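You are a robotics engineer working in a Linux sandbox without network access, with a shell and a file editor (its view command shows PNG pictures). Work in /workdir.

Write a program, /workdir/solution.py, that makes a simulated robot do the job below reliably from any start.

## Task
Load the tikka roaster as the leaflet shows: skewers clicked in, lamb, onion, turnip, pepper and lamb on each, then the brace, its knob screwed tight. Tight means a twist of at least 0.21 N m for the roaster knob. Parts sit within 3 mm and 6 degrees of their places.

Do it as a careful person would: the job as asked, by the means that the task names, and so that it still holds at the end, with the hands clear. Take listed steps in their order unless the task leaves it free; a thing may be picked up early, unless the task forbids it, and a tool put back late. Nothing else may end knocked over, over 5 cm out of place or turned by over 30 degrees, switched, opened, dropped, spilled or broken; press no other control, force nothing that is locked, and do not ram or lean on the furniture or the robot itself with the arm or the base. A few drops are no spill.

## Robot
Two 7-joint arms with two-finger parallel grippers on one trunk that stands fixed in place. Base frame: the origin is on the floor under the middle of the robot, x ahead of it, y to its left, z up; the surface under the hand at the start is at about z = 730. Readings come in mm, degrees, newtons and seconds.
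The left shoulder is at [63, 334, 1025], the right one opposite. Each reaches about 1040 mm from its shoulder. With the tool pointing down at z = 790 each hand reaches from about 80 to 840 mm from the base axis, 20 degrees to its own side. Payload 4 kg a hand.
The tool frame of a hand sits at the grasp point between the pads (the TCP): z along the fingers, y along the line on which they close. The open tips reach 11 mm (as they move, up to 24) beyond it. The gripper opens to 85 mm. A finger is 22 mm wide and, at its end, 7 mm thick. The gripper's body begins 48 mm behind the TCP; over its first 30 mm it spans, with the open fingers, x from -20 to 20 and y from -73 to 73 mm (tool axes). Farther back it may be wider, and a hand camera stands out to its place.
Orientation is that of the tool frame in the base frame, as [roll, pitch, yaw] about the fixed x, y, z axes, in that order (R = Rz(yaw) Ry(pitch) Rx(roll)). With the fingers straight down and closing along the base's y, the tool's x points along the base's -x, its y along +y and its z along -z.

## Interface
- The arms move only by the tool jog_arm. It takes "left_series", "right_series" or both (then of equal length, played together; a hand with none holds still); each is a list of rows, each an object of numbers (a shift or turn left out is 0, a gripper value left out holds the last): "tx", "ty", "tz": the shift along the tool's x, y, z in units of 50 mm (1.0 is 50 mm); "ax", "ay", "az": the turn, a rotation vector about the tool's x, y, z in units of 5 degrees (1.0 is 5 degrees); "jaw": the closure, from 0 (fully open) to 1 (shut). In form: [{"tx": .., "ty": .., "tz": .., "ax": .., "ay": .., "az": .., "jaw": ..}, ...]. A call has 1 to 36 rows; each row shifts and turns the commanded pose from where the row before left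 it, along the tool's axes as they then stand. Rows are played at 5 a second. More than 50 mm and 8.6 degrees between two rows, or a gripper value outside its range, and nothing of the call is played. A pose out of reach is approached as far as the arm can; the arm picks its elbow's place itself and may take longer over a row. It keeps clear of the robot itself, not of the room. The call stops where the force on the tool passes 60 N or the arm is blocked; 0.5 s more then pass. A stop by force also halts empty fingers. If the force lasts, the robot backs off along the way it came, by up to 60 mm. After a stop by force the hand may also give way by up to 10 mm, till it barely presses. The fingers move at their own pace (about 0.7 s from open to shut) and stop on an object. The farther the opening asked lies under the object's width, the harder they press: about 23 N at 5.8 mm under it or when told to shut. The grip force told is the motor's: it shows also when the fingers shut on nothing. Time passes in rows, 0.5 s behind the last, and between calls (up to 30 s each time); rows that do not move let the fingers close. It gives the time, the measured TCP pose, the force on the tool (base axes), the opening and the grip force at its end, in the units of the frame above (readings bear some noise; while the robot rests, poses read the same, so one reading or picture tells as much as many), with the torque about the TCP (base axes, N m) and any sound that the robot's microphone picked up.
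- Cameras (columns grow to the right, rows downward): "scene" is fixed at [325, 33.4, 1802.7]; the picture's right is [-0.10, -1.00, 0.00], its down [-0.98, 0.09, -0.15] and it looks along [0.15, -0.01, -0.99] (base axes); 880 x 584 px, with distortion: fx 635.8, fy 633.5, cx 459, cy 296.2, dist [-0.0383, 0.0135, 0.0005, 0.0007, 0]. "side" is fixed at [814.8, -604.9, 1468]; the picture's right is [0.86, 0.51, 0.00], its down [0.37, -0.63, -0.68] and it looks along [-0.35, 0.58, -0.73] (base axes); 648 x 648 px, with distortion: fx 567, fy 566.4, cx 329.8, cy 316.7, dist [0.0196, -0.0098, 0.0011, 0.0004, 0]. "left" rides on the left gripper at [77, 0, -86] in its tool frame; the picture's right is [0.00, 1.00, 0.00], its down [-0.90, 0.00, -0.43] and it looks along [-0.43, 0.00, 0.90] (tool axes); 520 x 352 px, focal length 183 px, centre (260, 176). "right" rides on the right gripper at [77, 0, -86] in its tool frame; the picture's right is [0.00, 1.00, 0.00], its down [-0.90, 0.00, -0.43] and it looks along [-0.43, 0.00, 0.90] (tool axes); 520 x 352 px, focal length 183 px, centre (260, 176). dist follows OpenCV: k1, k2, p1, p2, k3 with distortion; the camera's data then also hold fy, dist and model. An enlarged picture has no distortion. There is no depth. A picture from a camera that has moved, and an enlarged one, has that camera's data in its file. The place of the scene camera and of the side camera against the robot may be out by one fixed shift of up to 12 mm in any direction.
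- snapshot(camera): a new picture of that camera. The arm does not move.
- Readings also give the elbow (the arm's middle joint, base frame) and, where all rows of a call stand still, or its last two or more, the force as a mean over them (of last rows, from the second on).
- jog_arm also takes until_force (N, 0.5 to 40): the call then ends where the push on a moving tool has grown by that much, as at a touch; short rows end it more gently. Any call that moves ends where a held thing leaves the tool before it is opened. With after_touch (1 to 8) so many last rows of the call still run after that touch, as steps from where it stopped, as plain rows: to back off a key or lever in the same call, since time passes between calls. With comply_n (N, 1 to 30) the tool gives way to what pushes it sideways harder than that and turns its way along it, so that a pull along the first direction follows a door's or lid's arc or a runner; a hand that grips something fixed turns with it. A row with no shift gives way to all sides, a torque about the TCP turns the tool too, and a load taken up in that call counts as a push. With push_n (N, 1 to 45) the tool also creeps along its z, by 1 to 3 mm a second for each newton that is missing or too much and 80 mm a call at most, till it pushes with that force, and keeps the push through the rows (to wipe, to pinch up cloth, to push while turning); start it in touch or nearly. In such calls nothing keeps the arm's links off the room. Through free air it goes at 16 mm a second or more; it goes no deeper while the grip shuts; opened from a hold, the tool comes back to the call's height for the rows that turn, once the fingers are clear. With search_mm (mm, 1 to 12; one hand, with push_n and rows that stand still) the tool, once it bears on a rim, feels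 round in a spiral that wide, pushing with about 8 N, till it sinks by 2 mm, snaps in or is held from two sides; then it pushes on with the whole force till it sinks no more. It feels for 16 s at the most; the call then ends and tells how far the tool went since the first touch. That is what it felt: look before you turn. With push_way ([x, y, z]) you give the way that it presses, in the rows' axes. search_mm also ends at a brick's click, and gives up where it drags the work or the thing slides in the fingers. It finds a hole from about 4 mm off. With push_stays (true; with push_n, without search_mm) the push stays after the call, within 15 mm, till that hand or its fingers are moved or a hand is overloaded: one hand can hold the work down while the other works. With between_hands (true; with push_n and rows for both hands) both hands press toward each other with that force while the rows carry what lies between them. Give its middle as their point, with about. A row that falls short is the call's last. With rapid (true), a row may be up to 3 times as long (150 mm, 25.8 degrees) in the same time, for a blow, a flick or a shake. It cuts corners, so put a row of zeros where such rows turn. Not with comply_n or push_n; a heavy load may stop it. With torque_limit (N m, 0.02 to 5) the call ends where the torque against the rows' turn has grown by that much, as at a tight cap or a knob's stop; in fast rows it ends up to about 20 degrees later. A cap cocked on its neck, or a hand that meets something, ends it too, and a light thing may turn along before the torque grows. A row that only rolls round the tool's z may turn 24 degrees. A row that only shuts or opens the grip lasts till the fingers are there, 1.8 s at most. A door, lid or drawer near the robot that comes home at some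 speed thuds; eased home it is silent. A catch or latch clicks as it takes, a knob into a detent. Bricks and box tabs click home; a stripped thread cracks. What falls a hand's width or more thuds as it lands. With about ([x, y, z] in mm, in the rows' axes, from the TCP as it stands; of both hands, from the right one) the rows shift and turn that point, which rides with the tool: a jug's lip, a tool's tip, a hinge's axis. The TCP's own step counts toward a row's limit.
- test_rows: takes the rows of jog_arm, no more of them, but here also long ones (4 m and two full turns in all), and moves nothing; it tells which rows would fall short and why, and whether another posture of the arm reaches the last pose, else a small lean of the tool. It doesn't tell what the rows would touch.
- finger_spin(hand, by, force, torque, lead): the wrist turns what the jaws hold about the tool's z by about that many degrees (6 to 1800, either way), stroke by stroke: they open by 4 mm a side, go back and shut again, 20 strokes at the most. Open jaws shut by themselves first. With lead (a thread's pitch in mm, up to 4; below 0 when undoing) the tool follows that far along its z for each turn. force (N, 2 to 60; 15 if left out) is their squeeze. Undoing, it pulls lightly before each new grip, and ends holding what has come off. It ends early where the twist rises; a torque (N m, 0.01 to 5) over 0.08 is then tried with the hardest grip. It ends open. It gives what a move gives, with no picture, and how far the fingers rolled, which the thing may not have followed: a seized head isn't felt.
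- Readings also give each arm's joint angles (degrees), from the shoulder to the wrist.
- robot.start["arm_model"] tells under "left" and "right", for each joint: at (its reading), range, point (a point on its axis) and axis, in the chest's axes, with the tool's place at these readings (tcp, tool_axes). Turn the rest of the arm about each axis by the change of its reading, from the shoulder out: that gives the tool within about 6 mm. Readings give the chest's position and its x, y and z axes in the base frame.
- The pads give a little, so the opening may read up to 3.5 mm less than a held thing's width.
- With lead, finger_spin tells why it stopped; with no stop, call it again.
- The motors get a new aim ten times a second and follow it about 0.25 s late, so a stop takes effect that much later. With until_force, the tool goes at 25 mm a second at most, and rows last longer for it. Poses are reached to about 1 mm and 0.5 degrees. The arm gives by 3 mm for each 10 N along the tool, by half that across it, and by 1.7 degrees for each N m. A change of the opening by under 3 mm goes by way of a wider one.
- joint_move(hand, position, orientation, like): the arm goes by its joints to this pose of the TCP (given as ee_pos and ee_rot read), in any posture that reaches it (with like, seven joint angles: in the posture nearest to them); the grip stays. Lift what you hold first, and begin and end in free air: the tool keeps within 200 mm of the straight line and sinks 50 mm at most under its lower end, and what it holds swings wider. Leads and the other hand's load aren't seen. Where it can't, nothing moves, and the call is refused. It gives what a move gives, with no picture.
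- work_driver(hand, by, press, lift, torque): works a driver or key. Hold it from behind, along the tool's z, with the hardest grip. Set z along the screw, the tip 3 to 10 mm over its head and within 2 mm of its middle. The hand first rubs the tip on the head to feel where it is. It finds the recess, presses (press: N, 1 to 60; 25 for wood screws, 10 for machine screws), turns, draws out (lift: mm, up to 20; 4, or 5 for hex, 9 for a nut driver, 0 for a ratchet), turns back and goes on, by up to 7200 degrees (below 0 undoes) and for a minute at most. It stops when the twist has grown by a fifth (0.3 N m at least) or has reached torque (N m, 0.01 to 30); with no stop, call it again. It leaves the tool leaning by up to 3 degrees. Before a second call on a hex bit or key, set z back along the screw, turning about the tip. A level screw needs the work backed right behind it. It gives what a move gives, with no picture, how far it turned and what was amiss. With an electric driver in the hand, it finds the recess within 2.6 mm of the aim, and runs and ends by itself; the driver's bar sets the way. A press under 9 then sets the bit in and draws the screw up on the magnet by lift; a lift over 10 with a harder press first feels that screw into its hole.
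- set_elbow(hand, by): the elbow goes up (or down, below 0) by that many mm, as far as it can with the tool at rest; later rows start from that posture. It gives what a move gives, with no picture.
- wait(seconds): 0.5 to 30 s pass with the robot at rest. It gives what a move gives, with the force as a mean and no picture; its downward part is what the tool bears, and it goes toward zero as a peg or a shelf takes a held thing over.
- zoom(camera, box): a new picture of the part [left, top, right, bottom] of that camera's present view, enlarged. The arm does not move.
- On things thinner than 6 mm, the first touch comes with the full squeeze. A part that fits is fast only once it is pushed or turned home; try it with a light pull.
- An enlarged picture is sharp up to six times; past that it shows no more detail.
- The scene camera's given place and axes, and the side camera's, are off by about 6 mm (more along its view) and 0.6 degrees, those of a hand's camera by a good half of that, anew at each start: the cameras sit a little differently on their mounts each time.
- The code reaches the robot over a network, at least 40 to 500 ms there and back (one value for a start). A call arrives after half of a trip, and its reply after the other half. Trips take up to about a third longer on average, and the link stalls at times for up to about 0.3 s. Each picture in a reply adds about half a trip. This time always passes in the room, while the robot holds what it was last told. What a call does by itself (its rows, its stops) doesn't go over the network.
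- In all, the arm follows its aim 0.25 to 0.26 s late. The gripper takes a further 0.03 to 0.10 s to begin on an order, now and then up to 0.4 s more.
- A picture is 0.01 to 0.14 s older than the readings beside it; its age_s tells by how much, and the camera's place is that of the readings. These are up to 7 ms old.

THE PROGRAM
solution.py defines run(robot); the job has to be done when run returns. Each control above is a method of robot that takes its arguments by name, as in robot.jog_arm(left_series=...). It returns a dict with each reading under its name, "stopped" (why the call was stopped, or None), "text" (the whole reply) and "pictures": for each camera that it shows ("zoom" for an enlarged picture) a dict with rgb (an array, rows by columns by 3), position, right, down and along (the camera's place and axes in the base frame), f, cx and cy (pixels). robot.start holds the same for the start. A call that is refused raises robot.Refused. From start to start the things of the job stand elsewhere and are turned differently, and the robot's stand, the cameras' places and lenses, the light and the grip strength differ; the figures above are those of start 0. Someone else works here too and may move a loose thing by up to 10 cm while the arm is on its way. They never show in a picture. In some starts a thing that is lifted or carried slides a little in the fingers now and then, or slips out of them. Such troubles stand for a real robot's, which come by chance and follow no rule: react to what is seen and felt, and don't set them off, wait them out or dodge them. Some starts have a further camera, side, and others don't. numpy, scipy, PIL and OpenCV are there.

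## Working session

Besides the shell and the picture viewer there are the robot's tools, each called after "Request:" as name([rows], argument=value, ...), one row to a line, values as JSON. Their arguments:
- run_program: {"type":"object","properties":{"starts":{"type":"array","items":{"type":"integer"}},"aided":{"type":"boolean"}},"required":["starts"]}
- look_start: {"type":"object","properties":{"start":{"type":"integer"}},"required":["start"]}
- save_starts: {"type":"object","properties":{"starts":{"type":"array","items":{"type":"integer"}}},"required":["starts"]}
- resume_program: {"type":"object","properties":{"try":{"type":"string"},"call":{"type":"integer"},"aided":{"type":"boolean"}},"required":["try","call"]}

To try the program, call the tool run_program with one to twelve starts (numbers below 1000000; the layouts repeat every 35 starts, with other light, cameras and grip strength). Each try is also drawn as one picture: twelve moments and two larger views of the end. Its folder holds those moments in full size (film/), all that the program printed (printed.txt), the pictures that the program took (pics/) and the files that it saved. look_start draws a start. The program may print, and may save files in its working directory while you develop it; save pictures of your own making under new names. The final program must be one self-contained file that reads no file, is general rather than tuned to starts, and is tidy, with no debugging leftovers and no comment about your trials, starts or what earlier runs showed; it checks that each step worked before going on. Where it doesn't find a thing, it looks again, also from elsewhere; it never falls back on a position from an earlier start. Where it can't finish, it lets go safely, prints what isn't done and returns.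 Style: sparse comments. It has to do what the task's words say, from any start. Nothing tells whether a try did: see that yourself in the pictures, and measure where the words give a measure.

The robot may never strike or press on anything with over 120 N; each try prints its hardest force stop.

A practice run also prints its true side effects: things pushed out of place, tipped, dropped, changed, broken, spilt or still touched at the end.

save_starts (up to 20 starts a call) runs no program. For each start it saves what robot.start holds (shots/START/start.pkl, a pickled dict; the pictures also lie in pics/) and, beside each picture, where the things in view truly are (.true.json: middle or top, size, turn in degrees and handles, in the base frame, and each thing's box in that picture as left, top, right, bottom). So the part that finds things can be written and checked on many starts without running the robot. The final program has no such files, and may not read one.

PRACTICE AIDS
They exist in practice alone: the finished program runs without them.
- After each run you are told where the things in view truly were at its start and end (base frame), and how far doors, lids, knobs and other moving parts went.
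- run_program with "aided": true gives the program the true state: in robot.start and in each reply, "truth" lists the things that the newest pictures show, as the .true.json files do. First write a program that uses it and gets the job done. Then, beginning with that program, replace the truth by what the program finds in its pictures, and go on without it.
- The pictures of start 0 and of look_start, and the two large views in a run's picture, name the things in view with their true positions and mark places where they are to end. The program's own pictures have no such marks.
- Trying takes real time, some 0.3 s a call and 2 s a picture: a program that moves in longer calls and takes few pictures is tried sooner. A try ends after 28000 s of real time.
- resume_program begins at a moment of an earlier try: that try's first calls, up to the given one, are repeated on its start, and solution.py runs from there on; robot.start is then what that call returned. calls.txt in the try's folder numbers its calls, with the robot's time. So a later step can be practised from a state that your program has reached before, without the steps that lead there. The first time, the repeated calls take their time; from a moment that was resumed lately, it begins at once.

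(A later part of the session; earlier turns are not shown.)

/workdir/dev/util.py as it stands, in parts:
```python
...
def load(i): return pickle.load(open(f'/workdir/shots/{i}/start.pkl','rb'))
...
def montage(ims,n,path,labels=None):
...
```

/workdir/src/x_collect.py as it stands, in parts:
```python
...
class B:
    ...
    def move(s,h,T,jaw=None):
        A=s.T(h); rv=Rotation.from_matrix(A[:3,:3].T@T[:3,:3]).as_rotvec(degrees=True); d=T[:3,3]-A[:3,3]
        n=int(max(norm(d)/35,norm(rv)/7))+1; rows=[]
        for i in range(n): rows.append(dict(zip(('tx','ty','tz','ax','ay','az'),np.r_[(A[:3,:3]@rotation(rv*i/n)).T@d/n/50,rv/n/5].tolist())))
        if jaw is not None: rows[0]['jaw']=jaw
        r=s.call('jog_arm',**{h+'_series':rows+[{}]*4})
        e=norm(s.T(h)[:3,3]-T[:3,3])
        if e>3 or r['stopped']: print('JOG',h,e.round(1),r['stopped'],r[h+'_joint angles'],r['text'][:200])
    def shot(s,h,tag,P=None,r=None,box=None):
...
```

```bash
cd /workdir; for d in runs/013*; do grep -h real $d/printed.txt; done; grep . runs/013_start35/printed.txt | cut -c1-220; grep -h -v "^JM" runs/013*/printed.txt | grep . | cut -c1-250
```

```text
real 193.8153040409088 sim 272.5 calls 138 1797875744.808291
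real 219.7928397655487 sim 325.5 calls 148 1797875744.0532334
real 185.62476062774658 sim 245.2 calls 148 1797875739.5002813
real 201.313086271286 sim 276.7 calls 148 1797875746.9244735
JM right c 0.64 sink 0 dev 33 dt 10.80 dq 155 len 305 err 7.0 [ -90.   -3.  -59.   28.    9.   -7. -155.] None
JM left c 0.63 sink 0 dev 11 dt 9.30 dq 166 len 140 err 5.1 [ 43. -15.  26.  21.  12.  -8. 166.] None
JM left c 0.18 sink 4 dev 6 dt 4.80 dq 42 len 214 err 3.2 [-37.   1. -42.  -7.  -3. -30.  -3.] None
JM left c 0.38 sink 11 dev 20 dt 5.10 dq 54 len 220 err 6.5 [38.  1. 54. 11.  2. 31. 15.] None
JM right c 0.29 sink 0 dev 27 dt 3.90 dq 64 len 268 err 2.5 [ 64.   5.  19. -11.   4.   3. -44.] None
JM right c 0.12 sink 8 dev 12 dt 4.00 dq 29 len 188 err 1.4 [ 16.   0.  29.  -7.  16. -21.   3.] None
JM right c 0.46 sink 5 dev 44 dt 6.20 dq 81 len 354 err 6.5 [-81.  -6. -48.  18. -19.  18.  40.] None
JM left c 0.21 sink 0 dev 41 dt 6.40 dq 76 len 328 err 1.0 [-50.  19. -76. -43.   0.   3.  62.] None
JM left c 0.40 sink 0 dev 3 dt 10.10 dq 158 len 113 err 0.5 [   4.   -1.  -15.   -0.   10.   -1. -158.] None
JM left c 0.80 sink 21 dev 67 dt 9.50 dq 143 len 196 err 4.7 [ 62. -18.  79.  64. -62. -46. 143.] None
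JM left c 0.18 sink 2 dev 30 dt 4.90 dq 54 len 99 err 2.1 [-47.   5. -53. -36.  50.  26. -54.] None
JM left c 0.40 sink 0 dev 28 dt 5.20 dq 65 len 247 err 6.2 [31. -5. 65. 15.  3. 18.  7.] None
JM left c 0.20 sink 0 dev 7 dt 4.60 dq 64 len 208 err 3.2 [-54.   3. -64. -17. -13.  -9.  54.] None
JM left c 0.40 sink 10 dev 19 dt 9.00 dq 156 len 47 err 1.5 [   1.    0.  -19.   -6.   38.   -0. -156.] None
JM left c 0.11 sink 4 dev 5 dt 3.20 dq 41 len 39 err 1.7 [  8.   6.  -1.  -3.  12.  14. -41.] None
JM left c 0.62 sink 0 dev 29 dt 8.40 dq 144 len 143 err 6.1 [ 46.  -9.  85.  25. -37.  -5. 144.] None
JM right c 0.33 sink 0 dev 100 dt 7.10 dq 123 len 540 err 1.0 [123.  17.  60. -27.  32.  -6. -80.] None
JM right c 1.08 sink 36 dev 44 dt 9.80 dq 153 len 169 err 1.2 [-48.   4. -13.  -0. -50. -17. 153.] None
JM right c 1.54 sink 0 dev 99 dt 6.20 dq 78 len 257 err 2.1 [ -2. -20. -14.  56. -44. -78. -12.] None
JM right c 0.16 sink 13 dev 60 dt 5.30 dq 62 len 143 err 0.9 [ 48.  -0.  59. -37.  41.  62. -45.] None
JM right c 0.50 sink 19 dev 97 dt 6.90 dq 105 len 459 err 6.5 [ 35.  -3. 105.  12. -19.  40.  38.] None
JM right c 0.22 sink 4 dev 49 dt 5.70 dq 88 len 380 err 2.0 [-45.  10. -88. -31.  -3. -10.  17.] None
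JM right c 0.24 sink 13 dev 22 dt 4.40 dq 68 len 218 err 1.5 [-52.  -4. -68.  18.  27.  11.  66.] None
JM right c 0.43 sink 18 dev 23 dt 9.70 dq 170 len 222 err 0.6 [  37.    1.   52.  -13.    6.  -16. -170.] None
JM right c 0.24 sink 16 dev 20 dt 5.40 dq 83 len 276 err 0.7 [ -9.  15. -31. -16. -10. -11.  83.] None
JM right c 0.48 sink 0 dev 49 dt 4.90 dq 88 len 500 err 6.9 [-88. -20. -63.  39.  20.  25. -52.] None
real 193.8153040409088 sim 272.5 calls 138 1797875744.808291
real 193.8153040409088 sim 272.5 calls 138 1797875744.808291
real 219.7928397655487 sim 325.5 calls 148 1797875744.0532334
JOG left 3.3 None [-0.5, 38.6, -0.4, 81.4, -11.1, 70.8, 139.8] t: 85.2
left_ee_pos: [539.7, 273.4, 897.4]
left_ee_rot: [-179.6, -14.9, -135.1]
left_force: [-0.3, 0.0, 0.4]
left_mean force: [0.03, 0.1, -0.53]
left_moment: [0.0, -0.01, 0.01]
left_grip_width: 51.4
l
JOG left 3.1 None [4.6, 40.1, -3.0, 96.7, -12.5, 53.2, 136.5] t: 87.6
left_ee_pos: [485.6, 216.5, 819.3]
left_ee_rot: [-179.9, -15.1, -135.1]
left_force: [0.6, -0.4, -0.2]
left_mean force: [-0.4, -0.32, -0.16]
left_moment: [0.01, -0.01, -0.03]
left_grip_width: 5
JOG left 4.2 None [1.7, 31.5, -1.7, 76.5, -10.5, 82.2, 134.2] t: 90.4
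left_ee_pos: [520.9, 246.6, 987.9]
left_ee_rot: [-179.9, -15.1, -135.1]
left_force: [-0.2, 0.5, -0.2]
left_mean force: [-0.04, 0.31, 0.22]
left_moment: [-0.01, -0.01, 0.02]
left_grip_width: 51
JOG left 3.4 None [20.2, 26.4, 41.0, 110.0, -40.5, 53.5, 103.1] t: 110.6
left_ee_pos: [492.5, 325.0, 903.6]
left_ee_rot: [180.0, -14.9, -60.0]
left_force: [0.3, -0.5, 0.1]
left_mean force: [0.19, 0.16, -0.42]
left_moment: [0.01, -0.02, 0.02]
left_grip_width: 51.4
JOG left 3.3 None [22.2, 36.9, 33.6, 109.9, -51.5, 43.9, 104.8] t: 113.0
left_ee_pos: [524.1, 265.7, 824.7]
left_ee_rot: [180.0, -14.9, -60.0]
left_force: [0.4, -0.4, 0.0]
left_mean force: [0.19, -0.29, -0.39]
left_moment: [-0.01, 0.03, 0.0]
left_grip_width: 51.4
JOG left 3.1 None [26.7, 20.5, 45.1, 100.0, -32.3, 65.0, 89.8] t: 115.7
left_ee_pos: [505.7, 305.1, 989.4]
left_ee_rot: [-179.9, -15.1, -60.0]
left_force: [-0.1, 0.3, 0.6]
left_mean force: [0.29, 0.16, 0.54]
left_moment: [-0.03, 0.01, -0.03]
left_grip_width: 51.4
JOG left 4.2 None [21.8, 52.8, 28.2, 83.2, 8.6, 35.1, -72.9] t: 131.5
left_ee_pos: [688.5, 402.0, 809.1]
left_ee_rot: [179.9, -29.8, 60.1]
left_force: [0.2, 0.2, 0.3]
left_mean force: [0.29, 0.29, -0.04]
left_moment: [-0.02, 0.0, -0.04]
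left_grip_width: 51.4
le
JOG right 3.5 None [32.9, 33.5, 31.3, 78.2, -8.6, 60.5, -33.9] t: 190.9
left_ee_pos: [349.9, 319.9, 1010.3]
left_ee_rot: [-179.7, -0.1, 0.3]
left_force: [0.3, 0.3, 0.2]
left_mean force: [0.15, -0.01, -0.11]
left_moment: [0.03, 0.04, 0.0]
left_grip_width: 51.4
lef
JOG right 3.1 None [27.3, 42.9, 14.9, 63.5, 14.7, 54.7, -54.5] t: 202.5
left_ee_pos: [349.9, 319.9, 1010.3]
left_ee_rot: [-179.7, -0.1, 0.3]
left_force: [0.0, 0.6, -0.8]
left_mean force: [-0.07, 0.23, 0.06]
left_moment: [0.0, 0.01, 0.01]
left_grip_width: 51.4
lef
JOG right 3.6 None [38.4, 30.1, 22.5, 101.8, -1.3, 61.3, -137.1] t: 211.4
left_ee_pos: [349.9, 320.0, 1010.3]
left_ee_rot: [-179.7, -0.1, 0.3]
left_force: [0.3, 0.6, -0.3]
left_mean force: [-0.22, 0.07, -0.13]
left_moment: [0.0, -0.01, 0.02]
left_grip_width: 51.4
l
JOG right 4.0 None [33.6, 34.3, 22.4, 115.8, -1.7, 42.5, -132.0] t: 213.8
left_ee_pos: [349.9, 319.9, 1010.3]
left_ee_rot: [-179.7, -0.1, 0.3]
left_force: [-0.5, 0.0, 0.4]
left_mean force: [-0.13, -0.17, -0.12]
left_moment: [0.01, 0.0, 0.0]
left_grip_width: 51.4
le
JOG right 3.9 None [28.1, 44.9, -7.5, 98.0, -33.1, 48.6, 125.8] t: 236.7
left_ee_pos: [349.8, 320.0, 1010.2]
left_ee_rot: [-179.7, -0.1, 0.3]
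left_force: [0.6, 0.5, 0.3]
left_mean force: [0.02, 0.07, -0.04]
left_moment: [0.01, 0.01, -0.02]
left_grip_width: 51.4
le
JOG right 6.3 None [20.4, 32.2, -2.2, 83.5, -27.0, 78.2, 121.4] t: 239.7
left_ee_pos: [349.9, 319.9, 1010.3]
left_ee_rot: [-179.7, -0.1, 0.3]
left_force: [-0.1, 1.0, -0.1]
left_mean force: [-0.09, 0.26, 0.01]
left_moment: [0.04, 0.03, 0.0]
left_grip_width: 51.4
le
real 185.62476062774658 sim 245.2 calls 148 1797875739.5002813
JOG left 3.5 None [13.0, 38.0, 28.1, 86.6, -36.0, 62.5, 102.3] t: 95.3
left_ee_pos: [595.0, 287.5, 897.7]
left_ee_rot: [180.0, -14.7, -74.6]
left_force: [-0.4, -0.6, 0.5]
left_mean force: [0.45, 0.27, -0.17]
left_moment: [0.0, 0.0, 0.0]
left_grip_width: 51.0
left
JOG left 3.2 None [18.0, 46.7, 24.7, 85.3, -41.2, 54.2, 99.7] t: 98.1
left_ee_pos: [619.0, 214.2, 821.4]
left_ee_rot: [179.9, -15.1, -75.1]
left_force: [0.1, -0.1, -0.8]
left_mean force: [0.21, -0.34, -0.44]
left_moment: [0.04, 0.0, 0.04]
left_grip_width: 51.0
l
JOG left 3.3 None [17.5, 34.1, 31.2, 75.8, -32.8, 75.0, 92.9] t: 101.6
left_ee_pos: [606.0, 255.3, 987.8]
left_ee_rot: [-179.9, -14.7, -75.1]
left_force: [0.7, -0.8, -0.7]
left_mean force: [-0.23, 0.09, 0.44]
left_moment: [0.01, 0.03, -0.01]
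left_grip_width: 51.
JOG left 3.4 None [28.0, 50.4, 26.1, 60.5, -5.3, 75.3, -98.7] t: 116.9
left_ee_pos: [648.1, 232.7, 899.7]
left_ee_rot: [-179.7, -15.0, 90.0]
left_force: [0.1, 0.7, 0.1]
left_mean force: [0.16, -0.23, -0.66]
left_moment: [0.0, 0.0, 0.03]
left_grip_width: 51.0
lef
JOG left 3.7 None [22.7, 52.8, 25.2, 72.5, -6.0, 59.1, -93.2] t: 119.8
left_ee_pos: [643.7, 303.6, 816.6]
left_ee_rot: [179.8, -14.8, 89.8]
left_force: [0.1, 0.0, 0.6]
left_mean force: [0.21, 0.27, -0.28]
left_moment: [0.05, 0.03, -0.02]
left_grip_width: 51.0
le
JOG left 4.3 None [24.8, 42.1, 20.7, 107.3, 19.0, 46.3, -127.8] t: 133.8
left_ee_pos: [454.9, 393.9, 808.0]
left_ee_rot: [-180.0, -29.9, 105.2]
left_force: [0.8, -0.4, 0.6]
left_mean force: [0.27, 0.25, 0.06]
left_moment: [-0.02, -0.02, 0.01]
left_grip_width: 51.0
JOG right 3.4 None [29.8, 43.1, 9.6, 90.4, -24.9, 55.6, 128.3] t: 212.2
left_ee_pos: [350.2, 319.8, 1009.8]
left_ee_rot: [-180.0, 0.0, 0.1]
left_force: [0.0, -0.8, -0.2]
left_mean force: [0.08, -0.18, -0.26]
left_moment: [-0.01, -0.02, 0.04]
left_grip_width: 51.0
JOG right 3.5 None [30.2, 44.2, -18.2, 92.3, -3.9, 45.3, 93.9] t: 225.8
left_ee_pos: [350.2, 319.8, 1009.8]
left_ee_rot: [-180.0, 0.0, 0.1]
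left_force: [-0.1, 1.1, -0.5]
left_mean force: [0.22, 0.11, 0.07]
left_moment: [0.02, 0.01, -0.02]
left_grip_width: 51.0
le
JOG right 4.3 None [-12.9, 41.9, 13.5, 64.6, -31.7, 94.7, 132.7] t: 244.2
left_ee_pos: [350.3, 319.7, 1009.8]
left_ee_rot: [-180.0, 0.0, 0.1]
left_force: [0.7, -0.6, 0.0]
left_mean force: [-0.12, -0.12, -0.08]
left_moment: [-0.01, -0.01, 0.01]
left_grip_width: 51.0
real 201.313086271286 sim 276.7 calls 148 1797875746.9244735
```

```bash
cd /workdir/dev; cat >> util.py <<'E'
import glob,sys
sys.path.insert(0,'/workdir/src')
def data(d):
    S,L=pickle.load(open(d+'/data.pkl','rb'))
    for c in S: c['rgb']=cv2.imdecode(c['rgb'],1)
    return S,L
def gam(i,g=.75): return (255*(i/255)**g).astype(np.uint8)
E
python3 -c "
from util import *
S,L=data('../runs/013_start57')
print([c['tag'] for c in S][:40])
montage([gam(c['rgb']) for c in S if c['tag'] in('survey','cal')],3,'../v/a.jpg')
montage([gam(c['rgb'][:,84:436]) [::1,::1] for c in S if c['tag'].startswith('piece ')],6,'../v/b.jpg')
import collections
T=collections.defaultdict(list)
for n,k,r,t in L: T[n].append(t)
print({k:(len(v),np.mean(v).round(2)) for k,v in T.items()})
"
```

```text
['start', 'start', 'start', 'survey', 'tile', 'tile', 'survey', 'tile', 'tile', 'survey', 'tile', 'tile', 'survey', 'tile', 'tile', 'scene', 'scenezoom', 'scene', 'calwide', 'cal', 'calwide', 'cal', 'calwide', 'cal', 'calwide', 'cal', 'scene', 'piece 0 lamb', 'piecewide', 'piece 1 lamb', 'piece 2 lamb', 'piecewide', 'piece 0 lamb', 'piecewide', 'piece 1 lamb', 'piece 2 lamb', 'piecewide', 'piece 0 lamb', 'piecewide', 'piece 1 lamb']
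{'snapshot': (36, np.float64(0.87)), 'joint_move': (27, np.float64(3.12)), 'wait': (12, np.float64(0.86)), 'zoom': (41, np.float64(0.75)), 'jog_arm': (32, np.float64(1.36))}
```

View /workdir/v/a.jpg

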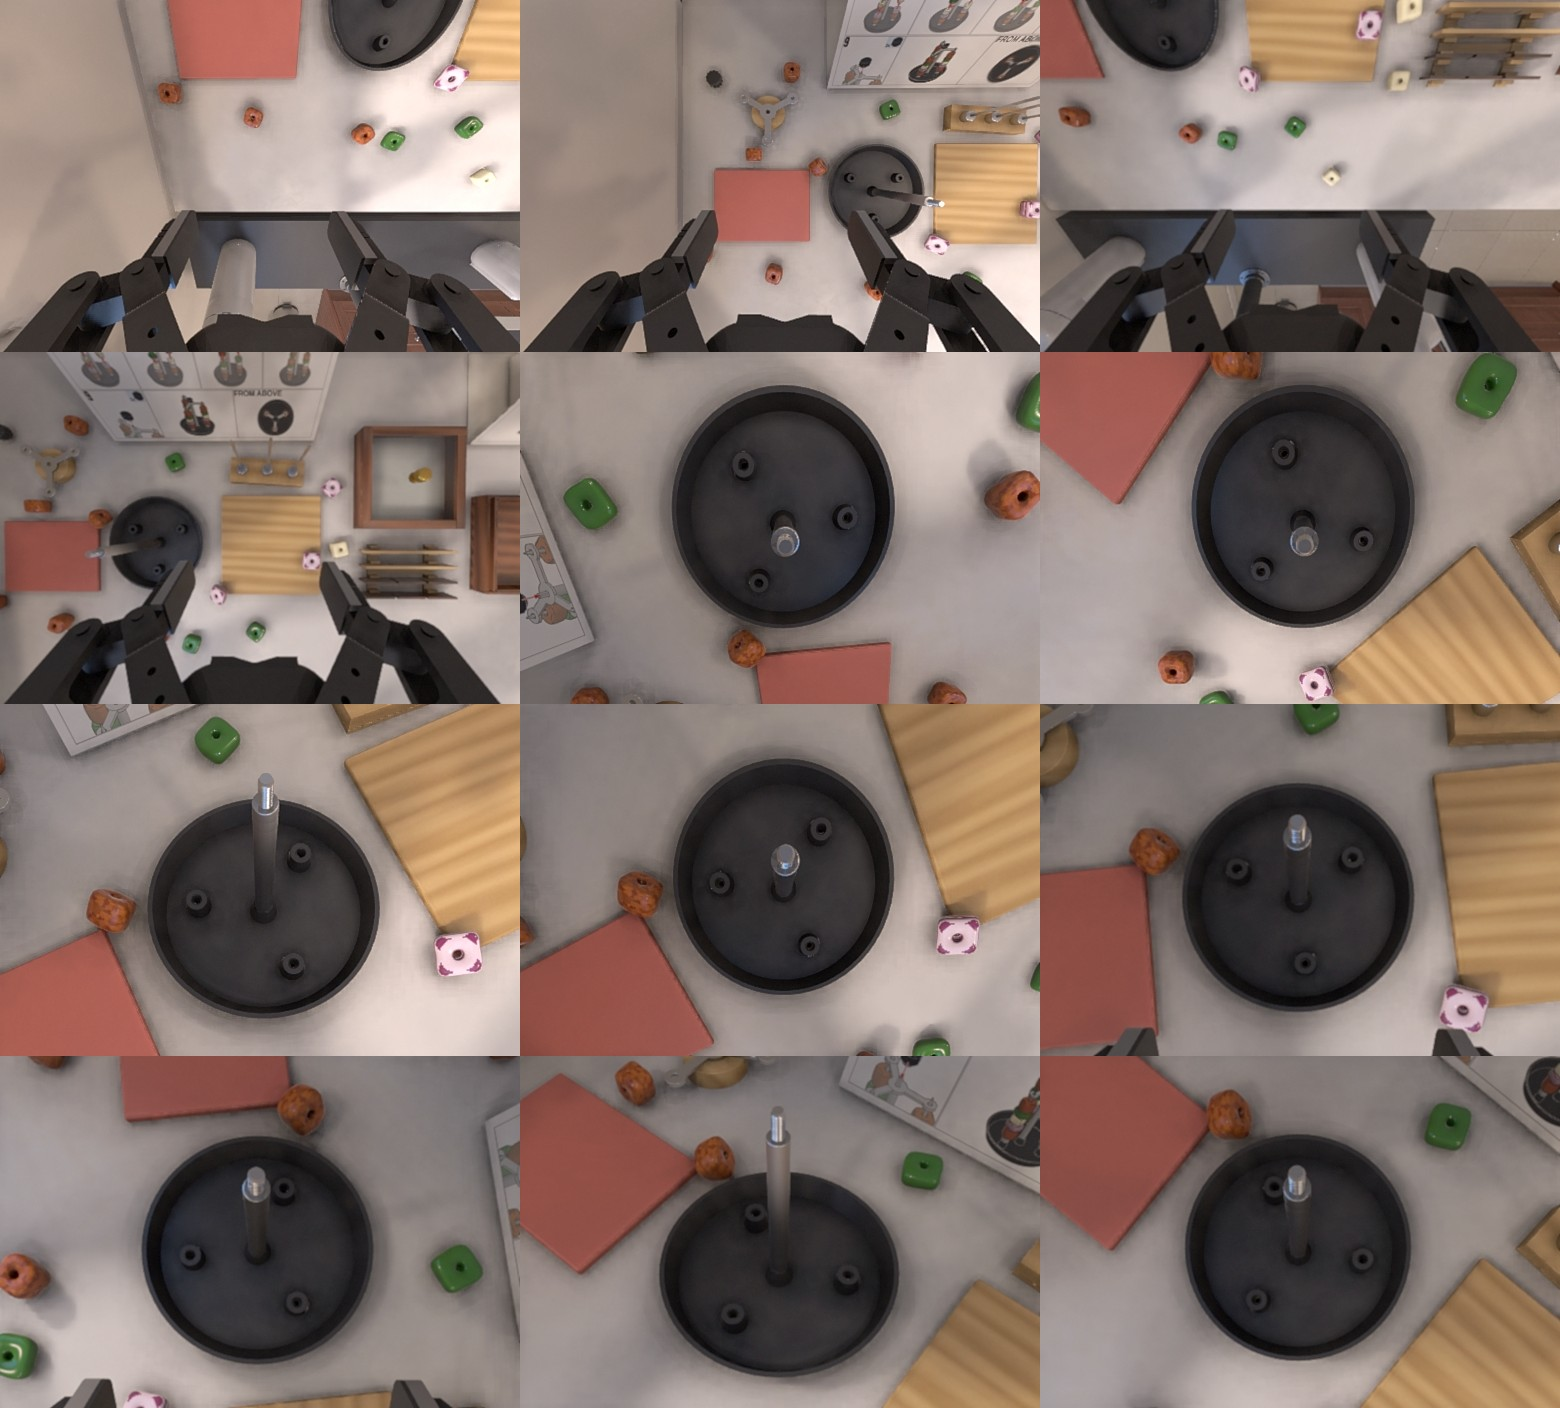

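View /workdir/v/b.jpg

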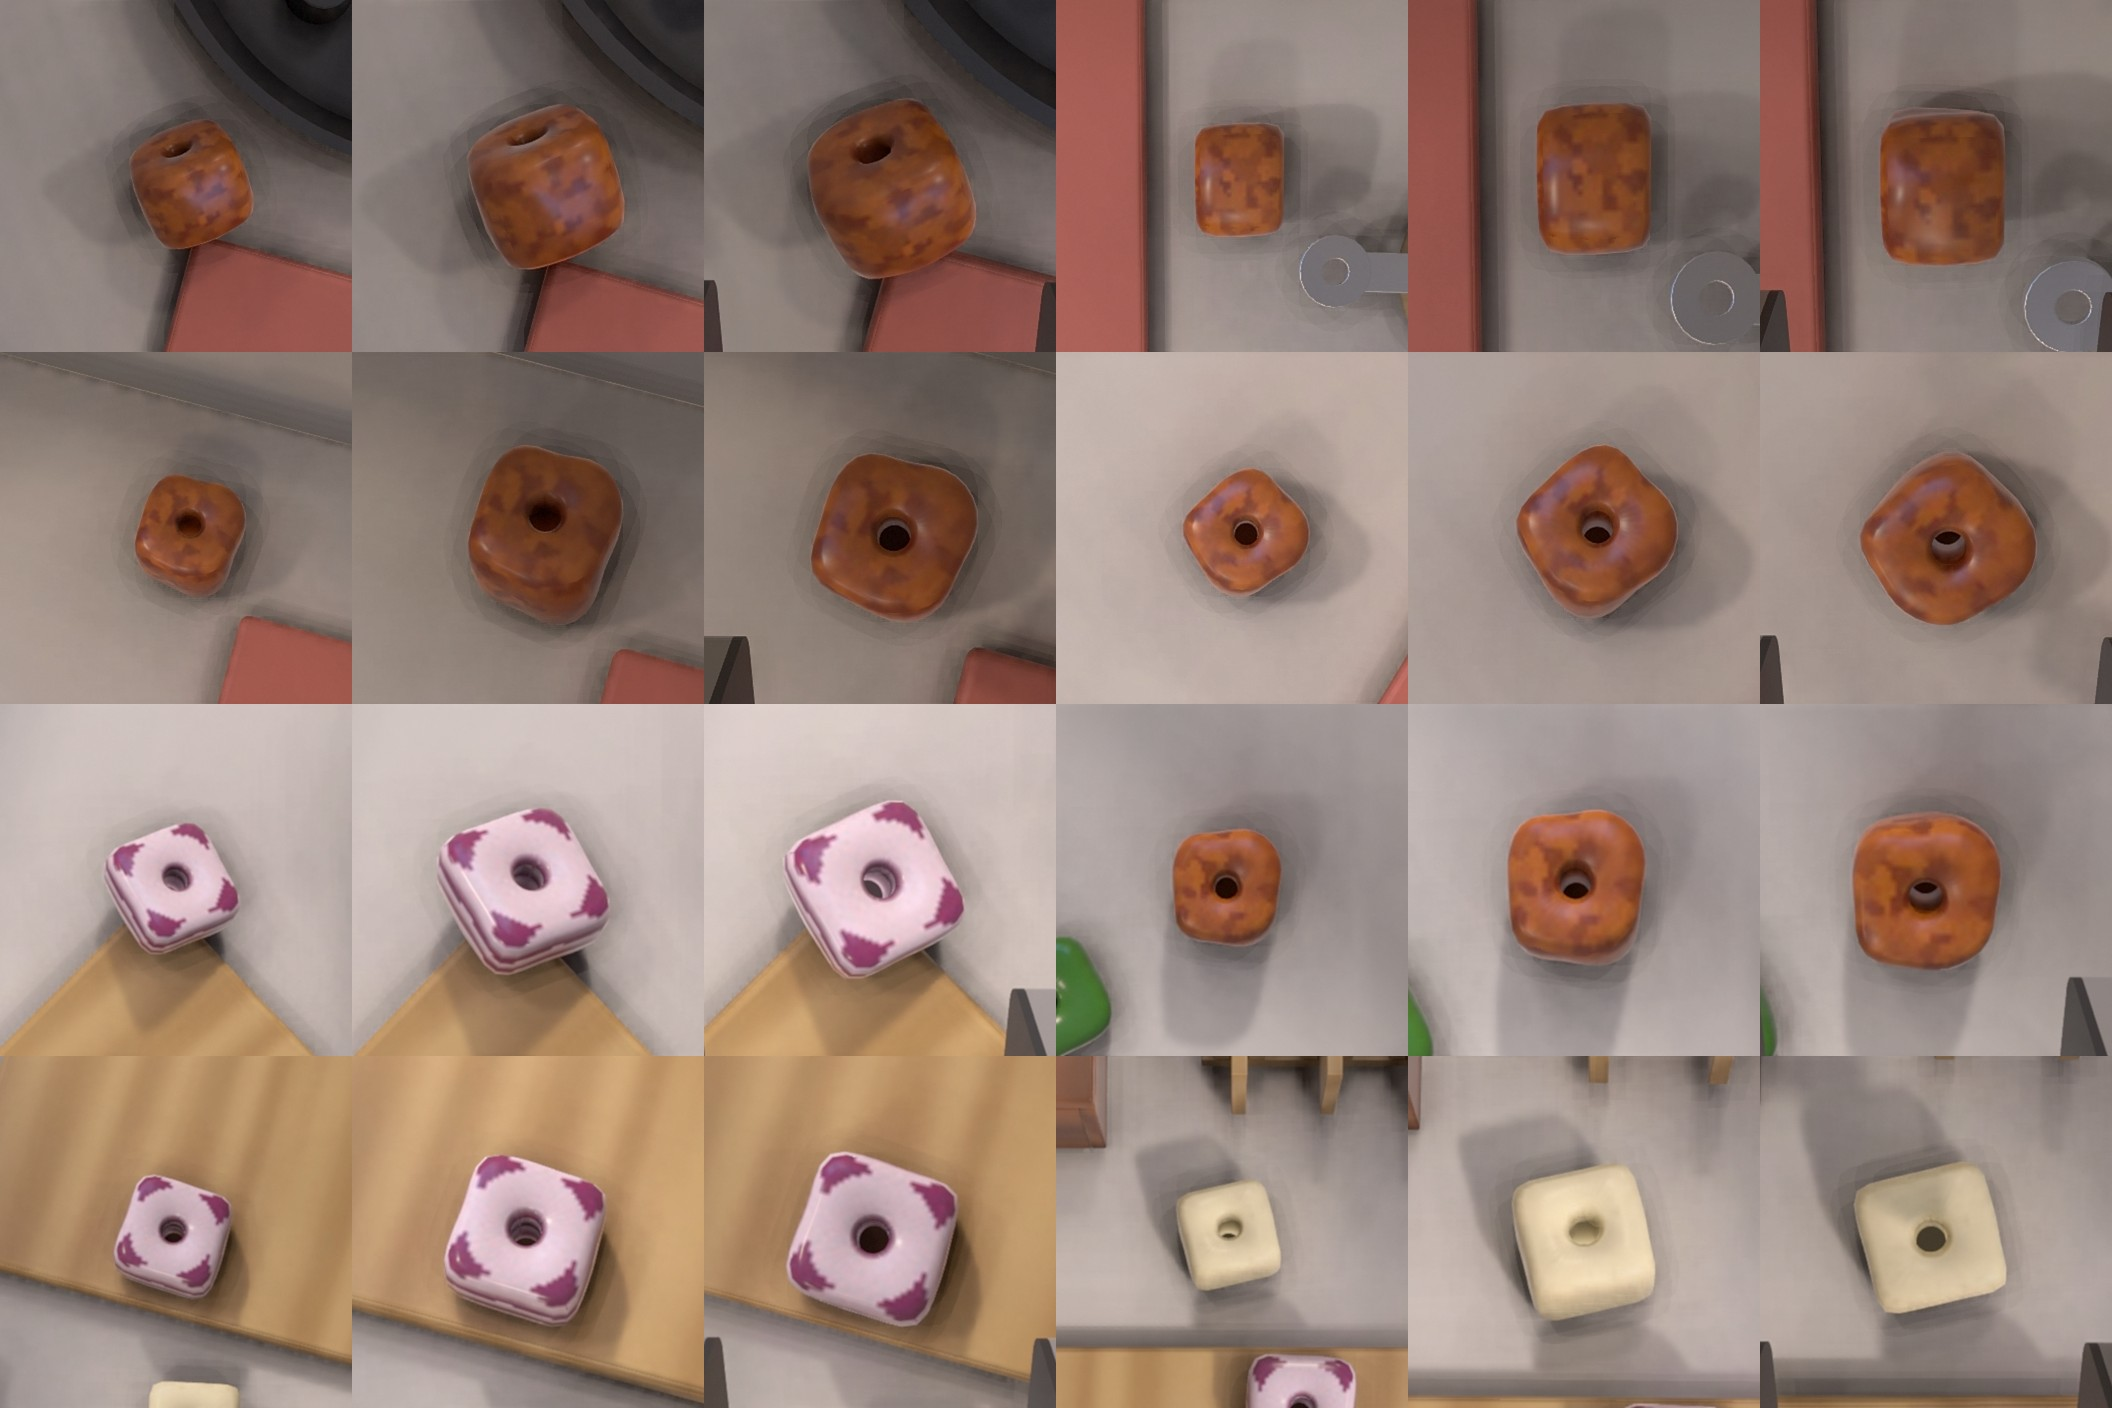

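```bash
cd /workdir/src; sed -i "s/if e>3 or r\['stopped'\]: print('JOG'/if e>7 or r['stopped']: print('JOG'/" x_collect.py; cat a_core.py x_collect.py > ../solution.py
```

```text
(no output)
```

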